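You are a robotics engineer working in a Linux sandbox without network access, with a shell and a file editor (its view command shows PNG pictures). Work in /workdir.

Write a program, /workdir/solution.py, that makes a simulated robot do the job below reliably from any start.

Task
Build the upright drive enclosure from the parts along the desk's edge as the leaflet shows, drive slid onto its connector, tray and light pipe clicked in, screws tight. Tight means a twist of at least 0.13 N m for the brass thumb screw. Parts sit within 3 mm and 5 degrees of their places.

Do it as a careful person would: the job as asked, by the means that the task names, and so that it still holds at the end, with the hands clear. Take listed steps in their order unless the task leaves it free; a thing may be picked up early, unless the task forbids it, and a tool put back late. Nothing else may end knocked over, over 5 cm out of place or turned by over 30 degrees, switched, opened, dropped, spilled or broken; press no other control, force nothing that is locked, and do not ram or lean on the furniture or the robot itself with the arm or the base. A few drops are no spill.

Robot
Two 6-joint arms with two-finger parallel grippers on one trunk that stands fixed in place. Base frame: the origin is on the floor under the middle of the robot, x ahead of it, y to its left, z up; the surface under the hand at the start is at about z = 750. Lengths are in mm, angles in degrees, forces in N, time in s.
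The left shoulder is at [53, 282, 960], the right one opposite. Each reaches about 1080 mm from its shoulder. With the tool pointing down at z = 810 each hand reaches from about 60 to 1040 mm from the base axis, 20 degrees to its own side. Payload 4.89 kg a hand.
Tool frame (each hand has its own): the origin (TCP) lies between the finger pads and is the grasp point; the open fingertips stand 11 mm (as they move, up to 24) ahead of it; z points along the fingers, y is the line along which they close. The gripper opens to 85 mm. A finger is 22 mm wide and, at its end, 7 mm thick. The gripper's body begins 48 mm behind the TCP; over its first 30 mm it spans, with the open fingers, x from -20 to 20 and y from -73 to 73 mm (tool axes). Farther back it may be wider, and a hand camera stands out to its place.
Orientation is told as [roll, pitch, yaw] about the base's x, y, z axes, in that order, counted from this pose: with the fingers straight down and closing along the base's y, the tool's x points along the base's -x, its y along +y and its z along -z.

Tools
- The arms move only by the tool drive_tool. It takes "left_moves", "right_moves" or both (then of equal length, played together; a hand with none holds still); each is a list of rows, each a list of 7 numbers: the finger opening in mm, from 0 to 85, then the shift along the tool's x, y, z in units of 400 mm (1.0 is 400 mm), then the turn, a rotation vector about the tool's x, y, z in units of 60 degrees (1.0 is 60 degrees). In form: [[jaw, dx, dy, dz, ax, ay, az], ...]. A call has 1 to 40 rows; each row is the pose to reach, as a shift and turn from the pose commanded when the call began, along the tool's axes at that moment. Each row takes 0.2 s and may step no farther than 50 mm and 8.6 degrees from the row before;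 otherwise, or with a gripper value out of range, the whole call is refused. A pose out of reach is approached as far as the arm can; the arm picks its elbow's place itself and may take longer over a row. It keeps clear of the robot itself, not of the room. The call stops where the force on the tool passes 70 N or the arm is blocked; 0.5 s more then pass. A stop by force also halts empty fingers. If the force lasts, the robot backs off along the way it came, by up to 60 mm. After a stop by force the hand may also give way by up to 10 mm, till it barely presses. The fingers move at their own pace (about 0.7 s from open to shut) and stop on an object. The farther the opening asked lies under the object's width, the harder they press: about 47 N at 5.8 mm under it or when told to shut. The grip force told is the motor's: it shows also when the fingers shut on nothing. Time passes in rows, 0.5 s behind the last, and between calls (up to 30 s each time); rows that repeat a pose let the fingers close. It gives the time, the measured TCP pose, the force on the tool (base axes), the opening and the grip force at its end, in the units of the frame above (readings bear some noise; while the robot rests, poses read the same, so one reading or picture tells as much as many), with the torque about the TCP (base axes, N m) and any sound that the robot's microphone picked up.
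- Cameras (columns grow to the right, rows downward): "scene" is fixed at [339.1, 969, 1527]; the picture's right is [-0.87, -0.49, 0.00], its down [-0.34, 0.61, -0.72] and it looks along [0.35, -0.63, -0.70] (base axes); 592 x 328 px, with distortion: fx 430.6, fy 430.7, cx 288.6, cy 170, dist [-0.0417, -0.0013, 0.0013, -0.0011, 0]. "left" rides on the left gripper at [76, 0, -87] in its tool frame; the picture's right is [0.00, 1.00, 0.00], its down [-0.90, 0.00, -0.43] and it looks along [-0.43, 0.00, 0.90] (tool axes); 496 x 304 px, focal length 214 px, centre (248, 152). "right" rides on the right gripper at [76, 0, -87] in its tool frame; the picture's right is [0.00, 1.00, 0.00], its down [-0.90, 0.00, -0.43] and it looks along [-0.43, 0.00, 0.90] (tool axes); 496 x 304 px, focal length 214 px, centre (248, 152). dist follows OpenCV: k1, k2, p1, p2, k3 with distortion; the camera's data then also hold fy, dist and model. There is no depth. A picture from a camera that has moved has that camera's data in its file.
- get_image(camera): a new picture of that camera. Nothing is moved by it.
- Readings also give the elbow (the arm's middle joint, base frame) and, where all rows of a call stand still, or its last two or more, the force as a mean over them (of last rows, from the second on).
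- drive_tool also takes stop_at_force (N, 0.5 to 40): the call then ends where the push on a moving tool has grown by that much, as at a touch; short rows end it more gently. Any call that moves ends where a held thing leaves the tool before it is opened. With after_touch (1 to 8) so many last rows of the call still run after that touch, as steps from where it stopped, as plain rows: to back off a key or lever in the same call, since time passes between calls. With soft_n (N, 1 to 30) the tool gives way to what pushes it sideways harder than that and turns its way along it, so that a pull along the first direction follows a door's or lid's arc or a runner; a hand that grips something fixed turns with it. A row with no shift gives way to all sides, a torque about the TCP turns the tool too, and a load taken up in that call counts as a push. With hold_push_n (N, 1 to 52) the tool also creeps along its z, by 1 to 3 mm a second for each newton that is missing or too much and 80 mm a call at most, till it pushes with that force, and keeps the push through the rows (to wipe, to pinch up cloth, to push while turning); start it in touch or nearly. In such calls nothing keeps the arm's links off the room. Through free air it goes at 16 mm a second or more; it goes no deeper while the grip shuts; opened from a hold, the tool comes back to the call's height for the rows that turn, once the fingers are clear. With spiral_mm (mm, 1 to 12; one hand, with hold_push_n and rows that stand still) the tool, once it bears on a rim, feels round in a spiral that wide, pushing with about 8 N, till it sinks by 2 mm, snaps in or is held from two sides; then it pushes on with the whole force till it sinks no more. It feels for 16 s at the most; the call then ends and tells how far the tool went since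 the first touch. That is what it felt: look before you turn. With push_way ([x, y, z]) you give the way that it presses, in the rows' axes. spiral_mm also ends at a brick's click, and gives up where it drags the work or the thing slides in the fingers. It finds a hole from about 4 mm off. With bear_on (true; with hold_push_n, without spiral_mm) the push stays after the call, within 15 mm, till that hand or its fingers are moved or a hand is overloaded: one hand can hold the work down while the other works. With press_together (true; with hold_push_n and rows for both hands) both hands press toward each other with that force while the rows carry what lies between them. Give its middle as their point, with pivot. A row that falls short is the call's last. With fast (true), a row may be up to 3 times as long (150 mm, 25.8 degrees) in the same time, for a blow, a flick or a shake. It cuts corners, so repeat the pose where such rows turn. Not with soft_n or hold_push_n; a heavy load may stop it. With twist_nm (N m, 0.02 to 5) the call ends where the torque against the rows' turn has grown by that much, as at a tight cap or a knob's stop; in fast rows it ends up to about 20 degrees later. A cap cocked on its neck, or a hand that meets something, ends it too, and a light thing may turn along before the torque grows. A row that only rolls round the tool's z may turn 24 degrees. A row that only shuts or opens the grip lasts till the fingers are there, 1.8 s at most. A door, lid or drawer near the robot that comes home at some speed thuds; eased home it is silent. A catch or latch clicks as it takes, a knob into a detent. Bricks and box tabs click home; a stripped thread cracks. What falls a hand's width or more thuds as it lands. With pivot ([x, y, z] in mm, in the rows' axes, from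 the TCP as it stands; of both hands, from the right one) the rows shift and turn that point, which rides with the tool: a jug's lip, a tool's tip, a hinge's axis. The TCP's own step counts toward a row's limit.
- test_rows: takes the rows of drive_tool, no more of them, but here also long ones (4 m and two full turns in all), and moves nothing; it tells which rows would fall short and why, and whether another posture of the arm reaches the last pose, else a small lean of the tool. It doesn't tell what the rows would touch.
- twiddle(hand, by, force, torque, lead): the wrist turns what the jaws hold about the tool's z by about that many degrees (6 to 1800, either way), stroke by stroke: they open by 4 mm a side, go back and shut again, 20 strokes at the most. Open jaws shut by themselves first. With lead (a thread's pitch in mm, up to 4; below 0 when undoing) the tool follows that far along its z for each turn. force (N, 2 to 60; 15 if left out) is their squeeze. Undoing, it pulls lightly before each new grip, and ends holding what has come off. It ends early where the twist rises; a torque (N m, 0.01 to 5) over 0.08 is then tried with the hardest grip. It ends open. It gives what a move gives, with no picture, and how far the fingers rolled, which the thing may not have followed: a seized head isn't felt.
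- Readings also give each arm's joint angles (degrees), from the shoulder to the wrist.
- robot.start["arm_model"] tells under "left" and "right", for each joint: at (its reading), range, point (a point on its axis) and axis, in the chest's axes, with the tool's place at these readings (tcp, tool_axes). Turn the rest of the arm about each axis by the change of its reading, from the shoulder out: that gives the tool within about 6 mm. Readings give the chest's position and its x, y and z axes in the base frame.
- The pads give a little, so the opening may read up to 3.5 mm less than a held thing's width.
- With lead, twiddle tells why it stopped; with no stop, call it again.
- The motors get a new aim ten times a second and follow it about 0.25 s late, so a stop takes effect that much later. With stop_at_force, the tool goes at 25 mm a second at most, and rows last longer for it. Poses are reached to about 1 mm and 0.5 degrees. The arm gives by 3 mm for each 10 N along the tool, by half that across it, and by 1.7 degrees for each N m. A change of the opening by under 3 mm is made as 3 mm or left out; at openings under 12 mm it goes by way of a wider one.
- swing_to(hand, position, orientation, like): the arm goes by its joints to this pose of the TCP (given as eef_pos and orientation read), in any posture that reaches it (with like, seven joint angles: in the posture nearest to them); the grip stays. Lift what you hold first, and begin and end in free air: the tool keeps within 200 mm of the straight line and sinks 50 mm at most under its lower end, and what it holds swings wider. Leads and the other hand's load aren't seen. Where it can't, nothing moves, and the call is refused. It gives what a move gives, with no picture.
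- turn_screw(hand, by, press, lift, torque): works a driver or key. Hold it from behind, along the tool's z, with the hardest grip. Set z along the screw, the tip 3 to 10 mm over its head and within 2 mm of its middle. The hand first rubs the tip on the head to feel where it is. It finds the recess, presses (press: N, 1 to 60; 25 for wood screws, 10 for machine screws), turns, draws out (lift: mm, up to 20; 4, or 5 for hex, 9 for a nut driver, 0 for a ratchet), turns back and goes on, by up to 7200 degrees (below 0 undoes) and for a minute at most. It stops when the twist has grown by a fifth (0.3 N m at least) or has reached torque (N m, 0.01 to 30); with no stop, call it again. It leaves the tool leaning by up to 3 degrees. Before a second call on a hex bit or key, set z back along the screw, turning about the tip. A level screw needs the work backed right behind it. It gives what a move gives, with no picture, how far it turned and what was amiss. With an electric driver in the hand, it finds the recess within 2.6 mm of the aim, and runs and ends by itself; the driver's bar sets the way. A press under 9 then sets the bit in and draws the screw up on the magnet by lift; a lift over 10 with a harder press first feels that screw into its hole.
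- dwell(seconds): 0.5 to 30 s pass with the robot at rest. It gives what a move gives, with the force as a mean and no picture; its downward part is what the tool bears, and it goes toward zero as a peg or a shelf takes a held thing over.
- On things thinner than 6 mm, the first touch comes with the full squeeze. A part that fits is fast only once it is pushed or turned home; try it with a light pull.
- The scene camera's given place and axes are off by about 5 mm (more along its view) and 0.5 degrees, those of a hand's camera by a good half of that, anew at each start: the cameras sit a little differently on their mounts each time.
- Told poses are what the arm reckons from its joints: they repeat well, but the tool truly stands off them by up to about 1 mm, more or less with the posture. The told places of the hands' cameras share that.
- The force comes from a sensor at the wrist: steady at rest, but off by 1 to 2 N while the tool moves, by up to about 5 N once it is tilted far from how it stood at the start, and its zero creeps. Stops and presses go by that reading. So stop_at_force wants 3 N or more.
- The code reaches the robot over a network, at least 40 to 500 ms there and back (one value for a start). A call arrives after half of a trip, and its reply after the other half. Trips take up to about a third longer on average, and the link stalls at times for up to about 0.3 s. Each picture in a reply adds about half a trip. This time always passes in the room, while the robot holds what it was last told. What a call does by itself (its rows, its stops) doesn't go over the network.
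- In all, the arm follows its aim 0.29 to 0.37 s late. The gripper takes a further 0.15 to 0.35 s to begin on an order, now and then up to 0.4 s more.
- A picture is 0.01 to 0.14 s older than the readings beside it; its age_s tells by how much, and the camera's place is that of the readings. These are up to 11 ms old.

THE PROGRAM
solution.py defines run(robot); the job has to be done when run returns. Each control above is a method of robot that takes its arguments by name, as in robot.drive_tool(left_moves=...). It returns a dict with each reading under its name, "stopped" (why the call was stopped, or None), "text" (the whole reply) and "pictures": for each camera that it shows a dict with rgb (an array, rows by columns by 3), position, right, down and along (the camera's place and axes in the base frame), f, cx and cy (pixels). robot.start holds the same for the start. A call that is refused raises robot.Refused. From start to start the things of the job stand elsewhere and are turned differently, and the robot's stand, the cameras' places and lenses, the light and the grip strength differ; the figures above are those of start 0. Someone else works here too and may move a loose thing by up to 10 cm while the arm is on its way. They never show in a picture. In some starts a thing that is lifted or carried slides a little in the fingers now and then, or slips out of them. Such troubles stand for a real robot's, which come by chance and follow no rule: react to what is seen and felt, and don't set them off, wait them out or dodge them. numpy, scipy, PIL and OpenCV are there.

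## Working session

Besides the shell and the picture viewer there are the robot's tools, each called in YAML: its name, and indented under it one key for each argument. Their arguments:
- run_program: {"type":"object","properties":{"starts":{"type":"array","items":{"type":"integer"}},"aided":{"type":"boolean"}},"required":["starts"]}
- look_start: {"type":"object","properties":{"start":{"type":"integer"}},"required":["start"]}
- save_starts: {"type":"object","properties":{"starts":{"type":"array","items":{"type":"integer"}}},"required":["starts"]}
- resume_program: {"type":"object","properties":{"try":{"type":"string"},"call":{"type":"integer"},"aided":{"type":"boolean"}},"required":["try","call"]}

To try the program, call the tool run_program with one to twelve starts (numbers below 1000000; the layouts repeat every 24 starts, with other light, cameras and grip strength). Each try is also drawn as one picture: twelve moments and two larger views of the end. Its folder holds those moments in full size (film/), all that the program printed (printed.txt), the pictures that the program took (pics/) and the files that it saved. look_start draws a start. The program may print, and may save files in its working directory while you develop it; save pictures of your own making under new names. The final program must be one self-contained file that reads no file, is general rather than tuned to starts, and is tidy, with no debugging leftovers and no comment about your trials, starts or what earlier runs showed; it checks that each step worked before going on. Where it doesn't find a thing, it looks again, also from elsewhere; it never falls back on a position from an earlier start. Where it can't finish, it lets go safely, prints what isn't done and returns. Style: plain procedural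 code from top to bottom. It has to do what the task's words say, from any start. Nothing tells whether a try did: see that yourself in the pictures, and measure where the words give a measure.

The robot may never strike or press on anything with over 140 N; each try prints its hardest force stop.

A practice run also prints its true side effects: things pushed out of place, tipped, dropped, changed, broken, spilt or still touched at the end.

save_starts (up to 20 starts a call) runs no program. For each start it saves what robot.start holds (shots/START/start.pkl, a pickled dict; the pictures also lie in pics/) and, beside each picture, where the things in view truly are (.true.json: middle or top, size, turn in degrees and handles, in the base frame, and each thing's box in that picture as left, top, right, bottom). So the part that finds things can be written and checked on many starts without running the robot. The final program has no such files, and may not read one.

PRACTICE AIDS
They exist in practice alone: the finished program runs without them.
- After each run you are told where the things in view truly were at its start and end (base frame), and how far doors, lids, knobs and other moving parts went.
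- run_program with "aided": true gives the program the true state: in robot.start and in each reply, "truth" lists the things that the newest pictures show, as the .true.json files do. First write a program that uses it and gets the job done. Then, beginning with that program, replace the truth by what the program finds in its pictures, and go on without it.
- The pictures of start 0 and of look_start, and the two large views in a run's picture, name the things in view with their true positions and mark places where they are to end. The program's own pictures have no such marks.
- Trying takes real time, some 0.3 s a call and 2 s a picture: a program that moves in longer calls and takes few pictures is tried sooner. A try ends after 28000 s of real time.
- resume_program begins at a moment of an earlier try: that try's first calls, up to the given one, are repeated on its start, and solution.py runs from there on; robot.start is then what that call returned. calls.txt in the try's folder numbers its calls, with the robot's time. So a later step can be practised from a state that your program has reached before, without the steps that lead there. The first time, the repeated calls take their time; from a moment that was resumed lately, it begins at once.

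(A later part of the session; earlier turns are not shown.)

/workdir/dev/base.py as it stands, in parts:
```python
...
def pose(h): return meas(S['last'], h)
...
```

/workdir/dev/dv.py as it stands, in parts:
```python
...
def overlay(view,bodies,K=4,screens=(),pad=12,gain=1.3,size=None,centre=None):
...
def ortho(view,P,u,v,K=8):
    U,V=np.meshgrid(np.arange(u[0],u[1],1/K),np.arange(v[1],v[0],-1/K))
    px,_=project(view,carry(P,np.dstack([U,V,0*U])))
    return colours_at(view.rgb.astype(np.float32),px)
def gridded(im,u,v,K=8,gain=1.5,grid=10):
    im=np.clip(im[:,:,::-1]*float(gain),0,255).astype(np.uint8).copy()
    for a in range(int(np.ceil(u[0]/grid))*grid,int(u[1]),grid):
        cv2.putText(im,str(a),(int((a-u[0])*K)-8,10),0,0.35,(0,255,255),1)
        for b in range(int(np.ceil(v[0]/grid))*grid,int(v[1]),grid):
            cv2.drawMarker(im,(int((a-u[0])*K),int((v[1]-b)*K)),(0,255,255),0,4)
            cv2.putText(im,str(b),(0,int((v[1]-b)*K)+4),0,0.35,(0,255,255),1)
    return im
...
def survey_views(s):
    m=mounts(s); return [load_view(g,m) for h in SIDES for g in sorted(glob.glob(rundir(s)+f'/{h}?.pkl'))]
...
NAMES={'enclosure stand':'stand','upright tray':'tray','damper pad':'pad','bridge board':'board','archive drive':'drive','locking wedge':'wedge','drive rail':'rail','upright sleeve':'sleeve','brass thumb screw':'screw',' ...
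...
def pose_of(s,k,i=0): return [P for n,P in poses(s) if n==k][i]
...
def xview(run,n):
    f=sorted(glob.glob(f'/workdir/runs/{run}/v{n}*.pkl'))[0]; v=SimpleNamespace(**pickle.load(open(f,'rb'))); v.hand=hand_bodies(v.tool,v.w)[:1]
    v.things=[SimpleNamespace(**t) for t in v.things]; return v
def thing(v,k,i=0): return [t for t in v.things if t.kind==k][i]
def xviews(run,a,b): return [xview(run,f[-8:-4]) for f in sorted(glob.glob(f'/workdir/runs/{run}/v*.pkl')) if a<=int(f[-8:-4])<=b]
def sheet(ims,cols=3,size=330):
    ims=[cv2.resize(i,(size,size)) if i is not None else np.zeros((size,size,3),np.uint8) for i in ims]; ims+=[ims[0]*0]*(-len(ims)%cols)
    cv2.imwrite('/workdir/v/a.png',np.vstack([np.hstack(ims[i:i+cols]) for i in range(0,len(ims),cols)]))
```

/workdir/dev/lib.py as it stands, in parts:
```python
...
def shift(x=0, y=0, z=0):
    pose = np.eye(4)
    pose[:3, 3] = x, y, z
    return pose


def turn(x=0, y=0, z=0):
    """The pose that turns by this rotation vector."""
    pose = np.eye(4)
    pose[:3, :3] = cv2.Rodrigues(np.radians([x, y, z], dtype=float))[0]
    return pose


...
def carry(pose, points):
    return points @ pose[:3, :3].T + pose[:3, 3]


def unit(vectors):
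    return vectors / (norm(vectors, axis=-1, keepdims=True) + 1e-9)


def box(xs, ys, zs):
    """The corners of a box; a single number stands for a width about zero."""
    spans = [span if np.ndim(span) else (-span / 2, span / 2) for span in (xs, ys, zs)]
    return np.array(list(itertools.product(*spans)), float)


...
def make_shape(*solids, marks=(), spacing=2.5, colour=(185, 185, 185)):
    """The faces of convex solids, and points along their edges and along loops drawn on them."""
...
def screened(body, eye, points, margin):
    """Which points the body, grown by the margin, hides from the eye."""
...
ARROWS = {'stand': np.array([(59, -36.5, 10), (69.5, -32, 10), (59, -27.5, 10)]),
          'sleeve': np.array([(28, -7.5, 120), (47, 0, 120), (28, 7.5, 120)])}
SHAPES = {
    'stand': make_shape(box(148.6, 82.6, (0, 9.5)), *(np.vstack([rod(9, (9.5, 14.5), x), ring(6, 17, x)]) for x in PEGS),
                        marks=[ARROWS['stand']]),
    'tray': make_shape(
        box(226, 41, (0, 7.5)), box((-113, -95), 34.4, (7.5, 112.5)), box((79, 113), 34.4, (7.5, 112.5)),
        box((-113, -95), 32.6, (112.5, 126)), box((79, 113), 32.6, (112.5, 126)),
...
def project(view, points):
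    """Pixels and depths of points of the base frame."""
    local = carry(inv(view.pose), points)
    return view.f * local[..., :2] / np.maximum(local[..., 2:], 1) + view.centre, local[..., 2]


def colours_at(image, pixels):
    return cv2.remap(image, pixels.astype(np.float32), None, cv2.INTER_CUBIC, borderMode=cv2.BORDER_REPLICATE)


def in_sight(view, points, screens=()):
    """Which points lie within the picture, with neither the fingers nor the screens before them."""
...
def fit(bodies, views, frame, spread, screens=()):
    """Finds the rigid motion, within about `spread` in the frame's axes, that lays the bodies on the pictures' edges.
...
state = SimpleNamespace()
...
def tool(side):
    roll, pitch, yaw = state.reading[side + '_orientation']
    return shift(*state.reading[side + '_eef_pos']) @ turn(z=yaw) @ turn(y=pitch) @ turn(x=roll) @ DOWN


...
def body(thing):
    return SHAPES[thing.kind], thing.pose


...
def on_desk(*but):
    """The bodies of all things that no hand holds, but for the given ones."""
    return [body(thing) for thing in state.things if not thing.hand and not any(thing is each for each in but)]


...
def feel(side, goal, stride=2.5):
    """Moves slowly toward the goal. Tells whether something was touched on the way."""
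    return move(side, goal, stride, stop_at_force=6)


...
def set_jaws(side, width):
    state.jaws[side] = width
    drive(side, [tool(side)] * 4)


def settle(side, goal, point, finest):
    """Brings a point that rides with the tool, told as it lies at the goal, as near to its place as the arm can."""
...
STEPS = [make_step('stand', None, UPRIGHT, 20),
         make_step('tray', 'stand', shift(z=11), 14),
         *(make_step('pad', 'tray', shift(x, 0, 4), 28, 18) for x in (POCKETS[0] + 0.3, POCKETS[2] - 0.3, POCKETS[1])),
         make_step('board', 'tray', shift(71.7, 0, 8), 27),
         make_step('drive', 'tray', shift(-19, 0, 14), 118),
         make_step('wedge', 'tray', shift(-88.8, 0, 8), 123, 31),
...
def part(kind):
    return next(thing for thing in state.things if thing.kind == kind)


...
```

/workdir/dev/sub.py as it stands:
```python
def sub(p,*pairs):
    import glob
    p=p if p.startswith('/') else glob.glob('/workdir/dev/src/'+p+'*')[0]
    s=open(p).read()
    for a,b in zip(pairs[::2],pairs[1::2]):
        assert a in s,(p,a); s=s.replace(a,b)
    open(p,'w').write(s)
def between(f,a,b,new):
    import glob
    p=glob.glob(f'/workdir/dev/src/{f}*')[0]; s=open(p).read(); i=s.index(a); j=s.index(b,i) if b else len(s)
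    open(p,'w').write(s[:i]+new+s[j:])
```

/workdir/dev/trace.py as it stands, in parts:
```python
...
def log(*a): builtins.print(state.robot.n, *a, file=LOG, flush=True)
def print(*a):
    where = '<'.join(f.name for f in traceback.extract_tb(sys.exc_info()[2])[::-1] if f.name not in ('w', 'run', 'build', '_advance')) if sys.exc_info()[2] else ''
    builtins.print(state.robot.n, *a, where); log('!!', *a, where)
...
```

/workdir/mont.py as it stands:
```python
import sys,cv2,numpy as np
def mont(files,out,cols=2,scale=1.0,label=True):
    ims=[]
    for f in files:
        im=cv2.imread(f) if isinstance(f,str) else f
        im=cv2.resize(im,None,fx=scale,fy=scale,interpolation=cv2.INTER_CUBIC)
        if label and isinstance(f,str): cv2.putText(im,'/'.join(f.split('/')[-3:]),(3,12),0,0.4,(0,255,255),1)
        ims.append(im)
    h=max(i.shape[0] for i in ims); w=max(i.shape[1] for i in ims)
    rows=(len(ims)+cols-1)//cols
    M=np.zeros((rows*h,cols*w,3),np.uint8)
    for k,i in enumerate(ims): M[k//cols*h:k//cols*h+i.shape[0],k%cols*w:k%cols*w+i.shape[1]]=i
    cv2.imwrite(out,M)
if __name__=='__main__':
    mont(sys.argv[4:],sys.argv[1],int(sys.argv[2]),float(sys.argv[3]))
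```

```bash
cd /workdir; dev/py -c "
from sub import sub
sub('80','''    settle(side, at, at[:3, 3], 0.45)
''','''    settle(side, at, at[:3, 3], 0.45)
    if thing.kind == 'stand':
        # Its pegs are so short that the fingertips have to be right down on the plate, and shut gently.
        set_jaws(side, hold.width + 6)
        feel(side, shift(z=-8) @ tool(side), 2)
        set_jaws(side, hold.width - 1.5)
''')"; dev/lg 036_start19 532 617 'MOVE|track|confirm|inhand|!!|sink|set_jaws|STOCK' | cut -c1-210; echo; dev/lg 036_start13 975 1050 'MOVE|track|confirm|inhand|!!|sink|set_jaws|misfit|line_up' | cut -c1-210
```

```text
533 . tighten>let_go>set_jaws r 4 [816.3 -51.7 916.4] [0.6 -0.4 16.9] F [-0.6 1.0 0.2] w 41.2
534 MOVE screw : screw (637.4 -133.5 761.1 yaw 0.3 up [-0. -0.]) left z [ 0. 0. -1.] at [-0. 0. 26.4] 
541 track sleeve 0.82 moved [-1.1 1.4 -0.8 0.1 -0.1 0.6] (763.5 37.2 769.2 yaw 120.6 up [-0.1 0. ]) TRUE-mid [ 0.5 -0.3 -0.2] yaw 121 tilt 0
545 track screw 0.31 moved [ 0. 0. -0. 0. -0. 0.] (637.4 -133.5 761.1 yaw 0.3 up [-0. -0.]) TRUE-mid [-10.4 97.5 -0.6] yaw 15 tilt 180
545 !! Setback: the screw is not where it was. track<track<inspect<pick_up<advance<advance<<genexpr>
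579 STOCK 570 leaflet [750. 490. 750.] parts holder [ 663. -284. 750.] drive holder [650. 159. 750.] rail holder [702. -59. 750.] pipe [ 595. -460. 757.] screw [627. -35. 751.]
583 track screw 0.57 moved [ -0.5 0.6 0.3 -0. -0. -120. ] (626.8 -34.9 751.1 yaw -119.9 up [0. 0.]) TRUE-mid [ 0.2 -1.1 9.4] yaw 15 tilt 180
583 MOVE screw : screw (626.8 -34.9 751.1 yaw -119.9 up [0. 0.]) left z [ 0. 0. -1.] at [-0. 0. 26.4] 
589 track sleeve 0.84 moved [-0.3 0.1 -0.8 0. 0. -0. ] (763.7 36.8 768.4 yaw 120.6 up [-0.1 0.1]) TRUE-mid [0.3 0. 0.6] yaw 121 tilt 0
595 track screw 0.67 moved [ 0.7 0.5 -0.8 -0. 0. 0. ] (626.8 -35.8 750.2 yaw -119.9 up [ 0. -0.]) TRUE-mid [ 0.2 -0.3 10.3] yaw 15 tilt 180
597 confirm screw True [-0.2 -0.2 -0.1 0. -0. 0. ] 0.75 [-0.2 -0.2 -0.1 -0. -0. 0.1] 0.76 [-0.1 -0.1 -0.3 -0. -0. 0. ] 0.69
601 . pick_up>grasp>set_jaws l 4 [626.8 -35.5 775.8] [-0.4 -0.1 -30.2] F [0.7 0.6 -0.1] w 19.3
604 inhand screw [-0.2 -0. -0. -0. 0. -0. ] 0.59 [-0.9 -0. 0.8 -0. -0. -0. ] 0.63 moved [ 0. 0. -0. -0. 0. 0.] TRUE-mid [-0.7 -0.4 10.7] yaw 46 tilt 179
604 confirm sleeve True [-0.1 -0.2 0.4 -0.1 0.2 -0.1] 0.67 [-0.2 -0.2 0.6 -0.1 0.2 -0.1] 0.67 [ 0.1 0.1 0.2 -0. 0. 0. ] 0.80
605 . <genexpr>>fit_in>sink_pins l 2 [714.6 119.8 931.3] [-0.3 0.1 0.8] F [0.2 0.7 -1.3] w 19.3
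606 . fit_in>sink_pins>feel l 10 [714.5 120.1 917.3] [-0.3 0.1 0.8] F [0.0 1.1 -1.3] w 19.3
606 !! Setback: the screw meets nothing. sink_pins<fit_in<advance<advance<<genexpr>
607 . _run_code>free_hands>set_jaws l 4 [714.5 120.1 917.3] [-0.3 0.1 0.8] F [0.1 0.9 -1.2] w 19.3
609 inhand screw [-0.2 0. -0.1 -0. -0. -0. ] 0.57 [-0.5 0. 0.2 -0. -0.4 -0. ] 0.57 moved [ 0. 0. 0. 0. -0. -0.] TRUE-mid [ 0.1 0.6 11.3] yaw 15 tilt 179
616 !! Setback: the screw meets nothing. put_down<free_hands
617 . _run_code>free_hands>set_jaws l 4 [632.2 -0.8 776.5] [0.3 0.1 -30.4] F [1.2 0.5 -0.5] w 19.3

976 track pipe 0.68 moved [-0.1 1.1 -0.6 0.1 0. 0. ] (838.9 -5.4 756.4 yaw 91.3 up [90. -0.]) TRUE-mid [0.1 0.4 0.6] yaw -180 tilt 90
979 confirm pipe True [ 0.2 0.2 0.1 -0. -0. 0. ] 0.67 [ 0.3 0.3 -0.1 -0. -0. 0. ] 0.69 [ 0.1 0.1 0.1 -0. -0. -0.1] 0.67
982 . pick_up>grasp>set_jaws r 4 [839.1 -24.4 776.3] [-0.1 45.1 -90.5] F [-0.7 -0.5 1.1] w 12.2
986 inhand pipe [-0.1 0.1 -0. -0. -0. 0. ] 0.58 [-0.2 0.1 0.2 -0. -0.4 0. ] 0.59 moved [-0. 0. 0. -0. 0. -0.] TRUE-mid [ 0.3 -0.1 -0. ] yaw -164 tilt 1
986 confirm sleeve True [-0.1 0.2 -0.2 -0. -0. 0.2] 0.72 [-0.1 0.2 -0.2 0. -0. 0.3] 0.72 [ 0.1 0.1 -0.2 -0. -0.1 0. ] 0.73
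987 . fit_in>line_up>settle r 2 [668.0 -98.1 928.1] [0.2 -44.9 2.1] F [-0.7 -2.2 -0.8] w 12.2
988 . fit_in>line_up>settle r 1 [667.9 -98.2 927.0] [0.2 -44.9 2.0] F [-0.2 -2.3 -0.5] w 12.2
989 . fit_in>line_up>settle r 1 [667.9 -98.2 927.1] [0.2 -44.9 2.0] F [-0.2 -2.0 -0.6] w 12.2
990 . fit_in>line_up>settle r 1 [666.4 -97.8 928.1] [0.2 -44.9 2.0] F [-0.3 -2.0 -1.4] w 12.2
991 . fit_in>line_up>settle r 1 [668.8 -98.7 927.0] [0.2 -44.9 2.0] F [-0.4 -2.3 -0.7] w 12.2
992 . fit_in>line_up>settle r 1 [667.0 -98.4 928.4] [0.2 -44.9 2.1] F [0.0 -2.5 -0.4] w 12.2
993 . fit_in>line_up>settle r 1 [667.7 -97.9 927.1] [0.2 -44.9 2.0] F [-0.4 -2.5 -0.8] w 12.2
994 . fit_in>sink>feel r 5 [667.9 -98.1 915.8] [0.2 -44.9 2.0] F [-0.7 -2.0 -0.8] w 12.2
995 . fit_in>let_go>set_jaws r 4 [667.8 -98.1 915.8] [0.2 -44.9 2.1] F [-0.3 -1.9 -0.7] w 24.5
997 . misfit>inspect>travel r 1 [635.4 -99.6 947.2] [0.3 -45.1 2.0] F [0.0 -2.0 -1.1] w 24.5
998 . misfit>inspect>travel r 25 [673.4 -104.2 957.3] [-15.0 0.6 119.7] F [-1.0 -1.1 -0.5] w 85.3
1000 . misfit>inspect>travel r 36 [661.0 -111.2 951.5] [27.0 13.1 -86.5] F [-0.8 -1.7 -0.4] w 85.3
1001 track sleeve 0.75 moved [-0.1 -0.2 -0.1 -0. 0.1 0.1] (684.8 -29.4 768.3 yaw -87.7 up [-0. 0.1]) TRUE-mid [ 0.3 -0.5 0.7] yaw -88 tilt 0
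1001 misfit pipe None ['.18' '.25'] [-0.2 -0. 1.1 0.4 0.2 -0. ] 0.25 TRUE-mid [-0.3 -0.5 1.5] yaw -162 tilt 0
1001 !! Setback: the pipe is not in its seat. misfit<misfit<finish<advance<advance<<genexpr>
1038 track pipe 0.44 moved [-33.5 -71.9 10.5 157.9 86.5 0.2] (717.9 -24.4 899.0 yaw -120.3 up [0. 0.]) TRUE-mid [-30.9 -73.6 -13. ] yaw -162 tilt 0
1042 track pipe 0.31 moved [ 0. 0. 0. 0. 0. -0.] (717.9 -24.4 899.0 yaw -120.3 up [0. 0.]) TRUE-mid [-30.9 -73.6 -13. ] yaw -162 tilt 0
1042 MOVE pipe : pipe (717.9 -24.4 899.0 yaw -120.3 up [0. 0.]) right z [-0.7 0. 0.7] at [ 19.9 0. -21.8] -> (840.0 -2.0 756.5 yaw 90.0 up [-90. 0.])
1046 track pipe 0.37 moved [ 0. 0. 0. 0. 0. -0.] (717.9 -24.4 899.0 yaw -120.3 up [0. 0.]) TRUE-mid [-30.9 -73.6 -13. ] yaw -162 tilt 0
1046 !! Setback: the pipe is not where it was. track<track<inspect<pick_up<advance<advance<<genexpr>
```

```bash
cd /workdir; cat > /tmp/a.py <<'EOF'
from dv import *
ims=[]
for run,n in ('036_start20','0395'),('036_start17','0311'),('036_start18','0329'),('036_start15','0344'),('036_start15','0346'),('036_start20','0466'):
    v=xview(run,n); t=thing(v,'board'); ims.append(overlay(v,[body(t)],pad=40,size=(400,400),gain=1.2))
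ims=[np.pad(i,((0,400-i.shape[0]),(0,400-i.shape[1]),(0,0))) for i in ims]
sheet(ims,3,400)
EOF
dev/py /tmp/a.py; grep -h 'inhand board' runs/03[56]_*/log.txt | sed 's/  */ /g; s/moved.*TRUE/TRUE/' | cut -c1-150
```

```text
333 inhand board [ 0.1 -0. 0. -0. -0. 0. ] 0.57 [ 0.5 -0. -0.6 -0. -0.2 0. ] 0.58 TRUE-mid [ 0.1 0.5 -0.4] yaw -1 tilt 89
470 inhand board [-0.4 -0. -0.3 0. 0.1 -0. ] 0.62 [-0.5 -0. 1.1 -0. 2.9 -0. ] 0.62 TRUE-mid [0.2 0.6 0.2] yaw 0 tilt 89
334 inhand board [ 0.8 0. 0.6 -0. -0.1 0. ] 0.58 [ 0.8 0. 1. -0. 0.6 0. ] 0.67 TRUE-mid [-0.2 0.5 -3.3] yaw 0 tilt 89
357 inhand board [-0.3 -0. -0.3 0. 0.1 -0. ] 0.50 [ 0.2 -0. -1. 0. 0.4 -0. ] 0.55 TRUE-mid [ 0.3 -0.2 0.1] yaw -15 tilt 90
335 inhand board [-0.4 0.1 -0.4 -0.1 0.2 0. ] 0.55 [-0.1 0.1 -0.8 -0.1 0.2 -0. ] 0.56 TRUE-mid [-0.2 0.3 0.3] yaw 30 tilt 90
318 inhand board [-0.1 -0. -0.2 0. 0.2 0. ] 0.63 [-0.1 -0. -0.4 0. 0.4 0. ] 0.64 TRUE-mid [-0.2 0.8 -0.7] yaw 29 tilt 90
366 inhand board [-0.4 0.1 -0.2 -0.1 -0.2 -0. ] 0.58 [-2.1 0.1 2.2 0. 0.5 0. ] 0.54 TRUE-mid [ 0. -0.3 0.7] yaw 177 tilt 90
390 inhand board [ 0. 0. 0. -0. 0. 0.] 0.55 [ 0.4 -0. -0.4 -0. 0.5 0. ] 0.56 TRUE-mid [ 0.2 -0.4 0.6] yaw -1 tilt 90
447 inhand board [-0.3 -0. -0.2 0. 0.1 -0. ] 0.55 [ 0. -0. -0.7 0. -0. -0. ] 0.56 TRUE-mid [0.2 1.2 0.1] yaw -28 tilt 90
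350 inhand board [ 2.4 -0. 5. 0. -0.4 -0. ] 0.43 [ 1.4 -0. 3.7 -0. 0.4 0. ] 0.54 TRUE-mid [ -0.2 -17.3 8.5] yaw 180 tilt 78
353 inhand board [ 0.4 -0. 0. 0.1 0. -0. ] 0.53 [ 1.7 -0. -1.7 0.1 -0.8 -0. ] 0.68 TRUE-mid [-15.7 -0. 6.6] yaw 90 tilt 85
417 inhand board [-0.1 0.1 -0.1 -0.1 0.1 0. ] 0.65 [-0.1 0.1 -0.1 -0.1 0.2 0. ] 0.65 TRUE-mid [ 0.1 -1.1 0.1] yaw 5 tilt 90
468 inhand board [ 1.1 -0. 0.8 -0. -0.3 -0. ] 0.46 [ 1.3 -0. 1.3 0. 0.6 -0. ] 0.68 TRUE-mid [ 0.3 1.6 -2.6] yaw 2 tilt 89
476 inhand board [ 0. -0. 0. 0. 0. -0.] 0.74 [ 0.8 -0. 0.6 0. -0.1 -0. ] 0.74 TRUE-mid [ 0.6 1. -2.1] yaw 2 tilt 89
491 inhand board [-0.3 0. -0. -0. -0.2 0. ] 0.52 [-0.7 -0. 0. 0. -2.1 -0. ] 0.78 TRUE-mid [ 0.4 -0. -0.4] yaw -90 tilt 88
626 inhand board [-0.4 -0.3 0.7 -0. -0.4 -0.3] 0.47 [-2.1 -0.1 3.2 -0. -3.1 -0.1] 0.64 TRUE-mid [0.3 2.2 4.4] yaw 0 tilt 0
663 inhand board [ 0.1 -0. -0. 0. 0. -0. ] 0.53 [-1.3 -0.1 -1.7 0. -0.3 -0. ] 0.55 TRUE-mid [-0.4 -0.3 -1. ] yaw 152 tilt 91
685 inhand board [-0.2 0. -0.1 -0. 0. -0. ] 0.67 [-0.6 0. 0.3 -0. 0.2 -0. ] 0.68 TRUE-mid [ 0.4 -0.4 -0.1] yaw 1 tilt 90
351 inhand board [ 0.1 -0. 0.1 0. -0. -0. ] 0.54 [ 0.4 -0. -0.4 0. -0.1 -0. ] 0.55 TRUE-mid [-0.6 -0.3 0.4] yaw 10 tilt 89
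354 inhand board [ 2.9 0. 4.3 0. -0.2 -0. ] 0.34 [ 1.8 0. 2.1 0. -0.1 -0. ] 0.40 TRUE-mid [-0.5 -0.6 0.8] yaw 10 tilt 89
356 inhand board [-0.3 -0. -4.4 0. 2. 0. ] 0.28 [ 2. -0. 4.6 0. 0.8 -0. ] 0.36 TRUE-mid [ 0.4 14.7 1.3] yaw 0 tilt 79
364 inhand board [-1. -0. -0.7 0. 0. -0. ] 0.34 [-1.3 -0. -0.8 0. -0.7 0. ] 0.50 TRUE-mid [ 0.4 7.5 -1.4] yaw 0 tilt 89
379 inhand board [-0.1 0. 0. -0. -0.2 -0. ] 0.61 [-0.2 0.1 0.2 -0. -0.4 -0. ] 0.63 TRUE-mid [ 6.8 -3.3 -0.5] yaw -120 tilt 89
381 inhand board [ 2.5 0. 6.3 -0. -1.7 -0. ] 0.45 [ 3.4 -0. 1.6 0. 1. -0. ] 0.37 TRUE-mid [ 0.3 -0.1 -0.1] yaw 171 tilt 90
311 inhand board [-0.1 -0. -3. 0. 0.7 0. ] 0.36 [ 2.7 -0. 3. 0. 0.8 -0. ] 0.33 TRUE-mid [ 1.2 -6.1 2.3] yaw -169 tilt 90
320 inhand board [ 0. 0. 0. -0. 0. -0.] 0.46 [-0.2 0. 0.3 -0. 0.5 -0. ] 0.47 TRUE-mid [ 1.4 -5.5 3.3] yaw -169 tilt 86
335 inhand board [-0.5 -0. -2.7 -0. 0.2 0. ] 0.28 [ 2.8 -0. 2.9 0. 1.1 0. ] 0.45 TRUE-mid [-5.2 -1. 3.6] yaw 90 tilt 86
408 inhand board [-0.2 -0. -3.3 0. 0.4 0. ] 0.33 [ 2.7 -0. 2.9 0. 1.5 0. ] 0.38 TRUE-mid [0.7 0.1 0.6] yaw -167 tilt 90
366 inhand board [-0.2 -0. -0.2 -0. 0. 0. ] 0.71 [ 0. -0. -0.6 -0. 0.1 0. ] 0.63 TRUE-mid [ 0.2 -0.4 0. ] yaw -1 tilt 89
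373 inhand board [-0.2 0. -0.2 -0. 0. 0. ] 0.51 [-0.3 0. -0.2 0. 0. -0. ] 0.52 TRUE-mid [-0.1 0.3 0.3] yaw 0 tilt 89
319 inhand board [-0.4 0.1 -0.3 -0.1 0.2 0. ] 0.46 [-1.2 0.1 0.5 -0.1 0.8 0. ] 0.52 TRUE-mid [ 0.3 -0.7 -0.8] yaw -151 tilt 89
329 inhand board [-0.7 0. -2.9 -0. 0.6 0. ] 0.30 [ 2.6 0. 3.7 -0. 0.8 0. ] 0.46 TRUE-mid [ 4.6 -8.1 -3. ] yaw -151 tilt 89
395 inhand board [ 0.2 0.1 0.2 -0. 0.2 0. ] 0.50 [-2.2 0. 2.9 -0. -1.9 -0. ] 0.62 TRUE-mid [ 1.1 -3.5 1.2] yaw -169 tilt 90
404 inhand board [-0.1 0. -0. 0. -0.1 -0. ] 0.57 [-0.6 -0. 0.6 0. -0. 0. ] 0.58 TRUE-mid [ 0.6 -3.4 1.2] yaw -170 tilt 88
419 inhand board [-0.1 0. 0. 0. -0. 0. ] 0.58 [-0.8 0.2 1.3 -0.2 3.5 -0. ] 0.68 TRUE-mid [-1.9 0.1 3. ] yaw 60 tilt 87
484 inhand board [ 0.8 0. 0.6 -0. 0.2 -0. ] 0.30 [ 2.6 0. 3.4 -0. 1.4 -0. ] 0.40 TRUE-mid [-1.2 6.4 3.7] yaw 10 tilt 83
488 inhand board [-0. 0. -0. -0. 0.2 -0. ] 0.51 [ 1.8 -0. -3. -0. -1.3 -0. ] 0.58 TRUE-mid [ 5.1 -3.4 4.4] yaw -120 tilt 88
545 inhand board [-0.6 -0.1 -0.4 0.1 -0.1 -0. ] 0.51 [-2.8 0.1 2. -0.1 -1.8 -0. ] 0.60 TRUE-mid [ 0.7 -3.7 1.9] yaw -166 tilt 90
553 inhand board [-0.1 0.1 -0. -0. -0.1 -0. ] 0.58 [-0.3 0.1 0.2 -0. -0.3 -0. ] 0.58 TRUE-mid [ 0.8 -4. 1.7] yaw -166 tilt 88
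568 inhand board [ 0.1 0.1 -0. -0.1 0.2 -0. ] 0.64 [ 0.1 0.1 -0.2 -0.1 1.5 -0. ] 0.71 TRUE-mid [-2.5 1.2 2. ] yaw 60 tilt 89
627 inhand board [-0.1 -0. -1.2 0. -0.1 -0. ] 0.26 [ 3.2 0. 2.6 -0. 1.8 -0. ] 0.43 TRUE-mid [-2.4 10.8 2.1] yaw 14 tilt 81
631 inhand board [-0.2 0.1 -0.1 -0.1 0.1 -0. ] 0.38 [-0.5 -0.1 -0.9 0.1 -3.9 -0. ] 0.65 TRUE-mid [ 6.1 -3.9 0.2] yaw -120 tilt 86
318 inhand board [-0.4 0.1 -0.4 -0.1 0.2 -0. ] 0.60 [-0.7 0.1 -0.2 -0.1 0.8 -0. ] 0.63 TRUE-mid [ 0.5 0.5 -0.8] yaw -169 tilt 89
328 inhand board [-0.2 -0. -0.1 0. 0.1 -0. ] 0.42 [-0.1 -0. 0.6 -0. 2.1 0. ] 0.51 TRUE-mid [-0.8 0.2 0.4] yaw 1 tilt 89
339 inhand board [-0.1 -0. -0.1 -0. 0. 0. ] 0.35 [-0.2 -0. -0.2 -0. 0. 0. ] 0.45 TRUE-mid [-0.8 0.6 0.4] yaw 1 tilt 89Traceback (most recent call last):
  File "/tmp/a.py", line 4, in <module>
    v=xview(run,n); t=thing(v,'board'); ims.append(overlay(v,[body(t)],pad=40,size=(400,400),gain=1.2))
  File "/workdir/dev/dv.py", line 86, in xview
    f=sorted(glob.glob(f'/workdir/runs/{run}/v{n}*.pkl'))[0]; v=SimpleNamespace(**pickle.load(open(f,'rb'))); v.hand=hand_bodies(v.tool,v.w)[:1]
      ~~~~~~~~~~~~~~~~~~~~~~~~~~~~~~~~~~~~~~~~~~~~~~~~~~~^^^
IndexError: list index out of range
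```

```bash
cd /workdir && sed -i "s/('036_start18','0329')/('036_start19','0329')/" /tmp/a.py && dev/py /tmp/a.py && echo done
```

```text
done
```

View /workdir/v/a.png

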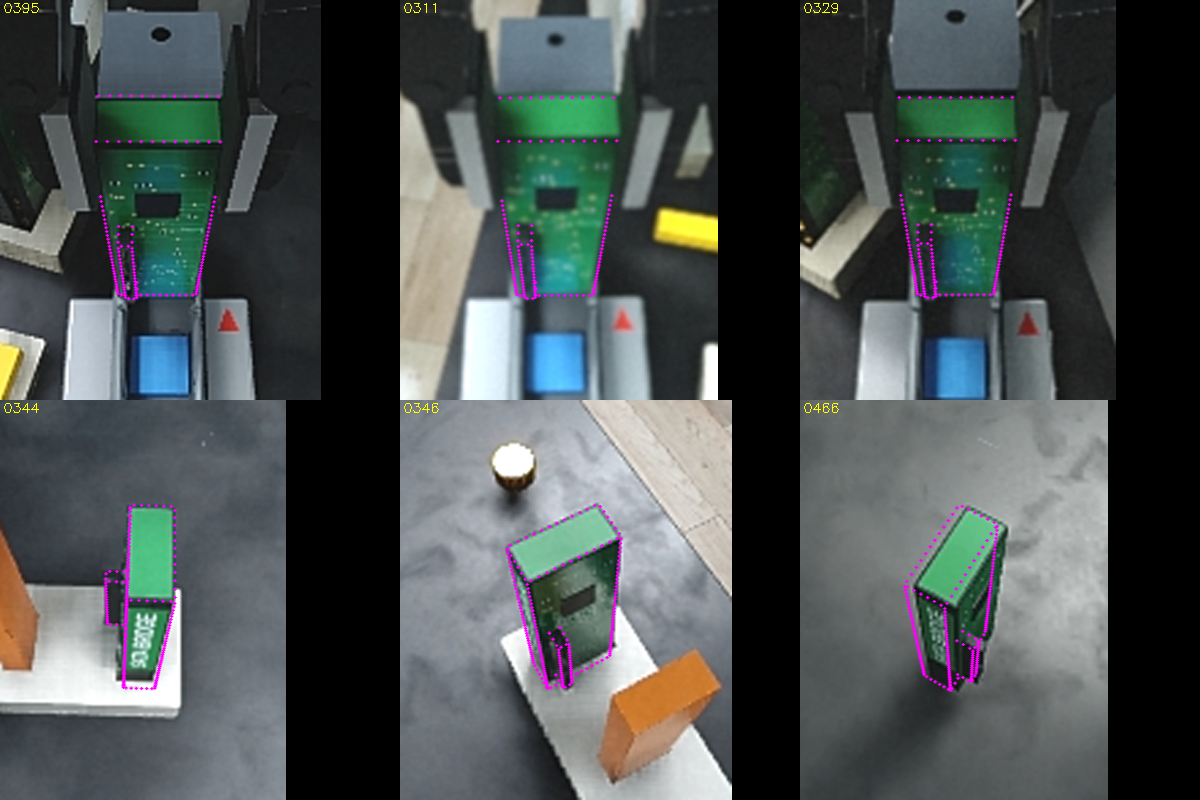

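```bash
cd /workdir && cat > /tmp/a.py <<'EOF'
from dv import *
ims=[]
FACES={'-x':shift(-6.5)@turn(z=-90)@turn(x=90),'+x':shift(6.5)@turn(z=90)@turn(x=90),'-y':shift(0,-15)@turn(x=90),'+y':shift(0,15)@turn(z=180)@turn(x=90)}
import re
best={k:[] for k in FACES}
for f in sorted(glob.glob('runs/035_*/log.txt'))+['runs/036_start%d/log.txt'%s for s in (14,16,18,22,23)]:
    run=f.split('/')[1]
    for l in open(f):
        if m:=re.match(r'(\d+)\s+confirm board',l):
            n=int(m[1]); V=xviews(run,n-6,n); t=thing(V[-1],'board')
            for v in V:
                for k,F in FACES.items():
                    P=t.pose@F; r=v.pose[:3,3]-carry(P,np.array([0,60,0.])); c=unit(r)@P[:3,2]
                    if c>0.15: best[k].append((c/norm(r),ortho(v,P,(-20,20),(-4,102),7)))
for k in FACES:
    b=sorted(best[k],key=lambda e:-e[0]); print(k,len(b))
    if b:
        ims.append(gridded(b[0][1],(-20,20),(-4,102),7,1.6)); ims.append(gridded(np.mean([e[1] for e in b[:6]],axis=0),(-20,20),(-4,102),7,1.6))
cv2.imwrite('v/a.png',cv2.resize(np.hstack(ims),None,fx=.7,fy=.7,interpolation=cv2.INTER_AREA))
EOF
dev/py /tmp/a.py
```

```text
-x 19
+x 20
-y 14
+y 4
```

View /workdir/v/a.png

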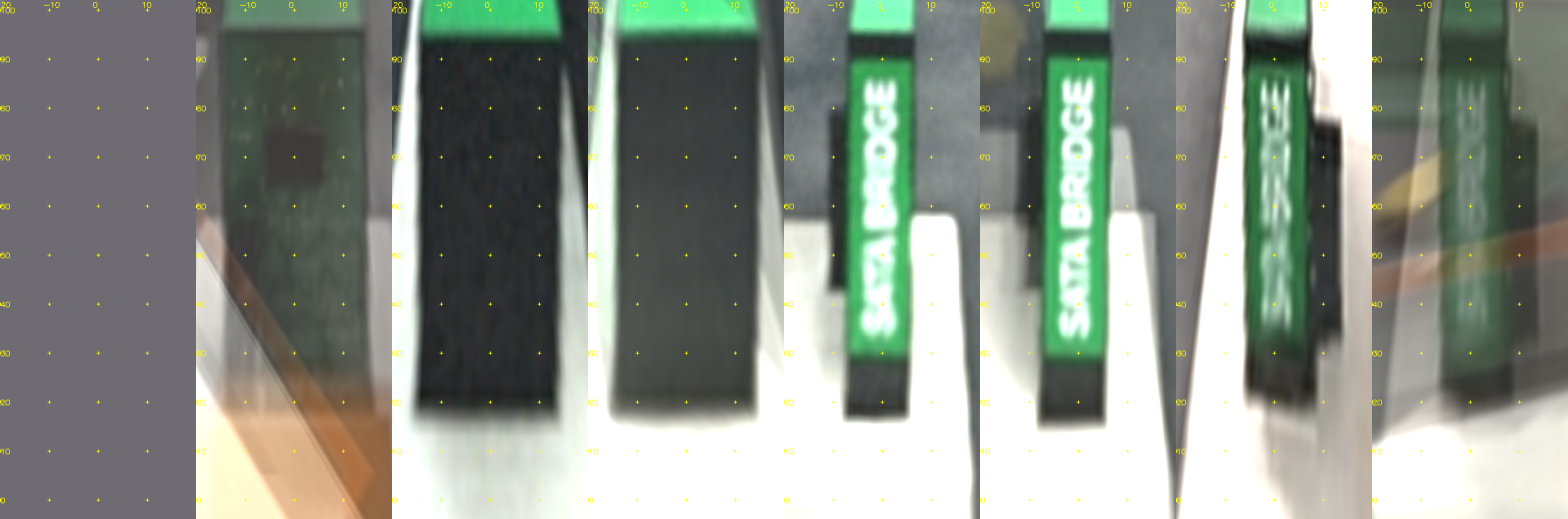

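```bash
cd /workdir && cat > dev/ev.py <<'EOF'
"""recorded events for offline regression"""
from dv import *
import re
TN={v:k for k,v in NAMES.items()}
def events(what,kind=r'\w+',runs=('035','036')):
    for r in runs:
        for f in sorted(glob.glob(f'/workdir/runs/{r}*/log.txt')):
            run=f.split('/')[-2]; ns=sorted(int(g[-8:-4]) for g in glob.glob(f'/workdir/runs/{run}/v*.pkl'))
            for l in open(f):
                if m:=re.match(rf'(\d+)\s+{what} ({kind}) (?!holder)',l): yield run,[n for n in ns if n<=int(m[1])][-3:],m[2],l
def load(run,ns):
    V=[xview(run,'%04d'%n) for n in ns]; v=V[-1]
    state.things=v.things; state.mirages={k:[] for k in SHAPES}; state.lens=dict(f=v.f,centre=v.centre); used=[]
    for t in state.things:
        t.doubted=getattr(t,'doubted',False)
        if t.step: t.step=None; t.was=True
    for st in STEPS:
        c=[t for t in state.things if t.kind==st.kind and getattr(t,'was',0) and not t.step]
        if c: min(c,key=lambda t:0 if not st.base else norm((t.pose-part(st.base).pose@st.seat)[:3,3])).step=st
    return V
def truth_of(v,kind,P):
    m=carry(P,SHAPES[kind].middle); T=[t for t in v.truth or [] if t['name']==TN[kind] and 'size' in t]
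    if not T: return None
    t=min(T,key=lambda t:norm(t['centre']-m)); return SimpleNamespace(err=t['centre']-m,yaw=t['yaw'],tilt=t['tilt'])
def ps(P): return '(%.1f %.1f %.1f) x %s z %s'%(*P[:3,3],P[:3,0].round(1),P[:3,2].round(1))
EOF
cat > /tmp/a.py <<'EOF'
from ev import *
D=[]
for run,ns,k,l in events('inhand','board'):
    v,=load(run,ns[-1:]); t=thing(v,'board'); tr=truth_of(v,k,t.pose)
    if norm(tr.err)<1.6 and (inv(t.pose)@v.pose)[0,3]<0: D.append((v,t.pose,on_desk()))
print(len(D))
for w in 26,27,28,29:
  out=[]
  for top in 92,93,94,95:
    sh=make_shape(box(13,30,(0,96)),marks=[box((-6.5,-6.5),w,(2,top))[[0,1,3,2]]]); keep=(abs(sh.points[:,1])<14.9)&(sh.points[:,2]<95.5)&(sh.points[:,2]>30)
    sh.points,sh.along,sh.normals,sh.rounded=sh.points[keep],sh.along[keep],sh.normals[:,keep],sh.rounded[keep]
    out.append(np.mean([fit([(sh,P)],[v],P,[.01]*6,S)[1] for v,P,S in D]))
  print(w,np.array(out),keep.sum())
EOF
dev/py /tmp/a.py
```

```text
Traceback (most recent call last):
  File "/tmp/a.py", line 3, in <module>
    for run,ns,k,l in events('inhand','board'):
                      ^^^^^^
NameError: name 'events' is not defined
```

```bash
cd /workdir && ls /tmp/ev.py && rm /tmp/ev.py; dev/py /tmp/a.py
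```

```text
/tmp/ev.py
13
26 [0.09 0.1  0.15 0.14] 65
27 [0.24 0.24 0.3  0.28] 65
28 [0.36 0.36 0.42 0.4 ] 66
29 [0.25 0.26 0.33 0.32] 66
```

```bash
cd /workdir && cat > /tmp/e.py <<'EOF'
from sub import sub, between
sub('20',"""box((-14, -6.5), (7.2, 11.1), (16, 58.5)), colour=(110, 180, 135)),""","""box((-14, -6.5), (7.2, 11.1), (16, 58.5)), colour=(110, 180, 135),
                        marks=[box((-6.5, -6.5), 28, (2, 94))[[0, 1, 3, 2]],
                               *(box(12, (15, 15), (29, 90))[[0, 1, 5, 4]] * (way, way, 1) for way in (1, -1))]),""")
between('40',"# Spots that tell","\n\ndef likeness",'''# Spots that tell a part's ends apart, the mix of colours in which they stand out, and the least that they show of it.
TELLTALES = {'stand': (ARROWS['stand'].mean(axis=0, keepdims=True), (1, -1, 0), 30),
             'sleeve': (ARROWS['sleeve'].mean(axis=0, keepdims=True), (1, -1, 0), 30),
             'drive': (box(70, (-13, -13), (45, 80)), (1, 1, 1), 250),
             'board': (box((-6.5, -6.5), 20, (64, 84)), (-1, 2, -1), 12)}
''')
sub('40',"spots, mix = TELLTALES[kind]","spots, mix, least = TELLTALES[kind]","if seen else np.nan","if seen else least")
EOF
dev/py /tmp/e.py
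cat > /tmp/a.py <<'EOF'
from ev import *
def contrast(kind,c,views):
    spots,mix,_=TELLTALES[kind]; spots,seen=carry(c,spots),[]
    for view in views:
        o=in_sight(view,spots)&~screened((SHAPES[kind],c),view.pose[:3,3],spots,-0.05)
        seen+=list(colours_at(view.rgb,project(view,spots)[0][None])[0,o]@mix)
    return '%d'%np.mean(seen) if seen else '-'
for kind in TELLTALES:
    out=[]
    for run,ns,k,l in events('track',kind):
        V=load(run,ns[-2:]); t=thing(V[-1],k); tr=truth_of(V[-1],k,t.pose)
        if t.step or not tr or norm(tr.err)>3: continue
        out.append(contrast(k,t.pose,V)+'/'+contrast(k,t.pose@turn(z=180),V))
    print(kind,*out)
    print(' survey',*(contrast(kind,pose_of(s,kind),V)+'/'+contrast(kind,pose_of(s,kind)@turn(z=180),V) for s in range(0,24) for V in [survey_views(s)]) if kind in('board','drive') else '')
EOF
dev/py /tmp/a.py
```

```text
stand 124/-7 126/-4 54/1 101/5 142/-8 132/-8 96/-12 107/-13 117/-1 132/-2 108/-2 123/-4 94/-9 112/-11 113/-11 119/-8 130/-8 127/2 116/3 142/-3 118/-6 110/-8 107/-7 85/-10 118/-6 118/-9 145/-8 127/-16 115/-8 114/-9 106/-11 109/-9 119/-7 102/-2 110/-15 99/-14 103/1 137/0 102/-9 99/-4 121/-9 123/-9 105/-8 122/-16 125/-15 120/-15 113/-15 122/-15 94/-16 125/-15 121/-15 117/-5 109/-4 112/-10 75/-11
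 survey
sleeve 115/-13 110/-11 116/-9 119/-4 111/-12 105/-13 133/1 138/-8 119/-7 120/-10 123/-10 120/-7 125/-3 136/-6 123/-1 119/-5 136/-5 123/-6 123/-10 125/-18 120/-7 106/-7 118/-2 114/-7 113/-5 121/-7 116/-5
 survey
drive 449/- 457/176 -/- -/- 330/- -/- 466/217 497/309 465/- -/- -/- 446/- 486/- 445/- -/- -/- -/- -/210
 survey 505/198 499/134 504/160 487/169 483/177 499/197 507/232 581/131 492/270 452/164 522/216 487/159 575/192 589/164 550/193 508/176 486/140 542/183 513/202 469/248 557/191 595/194 539/198 480/133
board -/2 43/3 29/5 31/4 -/19 34/- 23/- -/14 32/5 44/- 84/4 84/6 93/6 66/1 170/- 163/- 146/- 116/- 40/5 48/- 42/2 32/11 108/- 44/5 31/8 38/5 39/1 42/6 41/4
 survey 39/13 39/13 52/7 52/20 52/12 34/22 37/5 51/11 45/7 44/7 50/3 61/6 36/5 75/3 43/20 40/16 44/14 37/28 38/3 37/6 39/12 48/18 41/10 43/20
```

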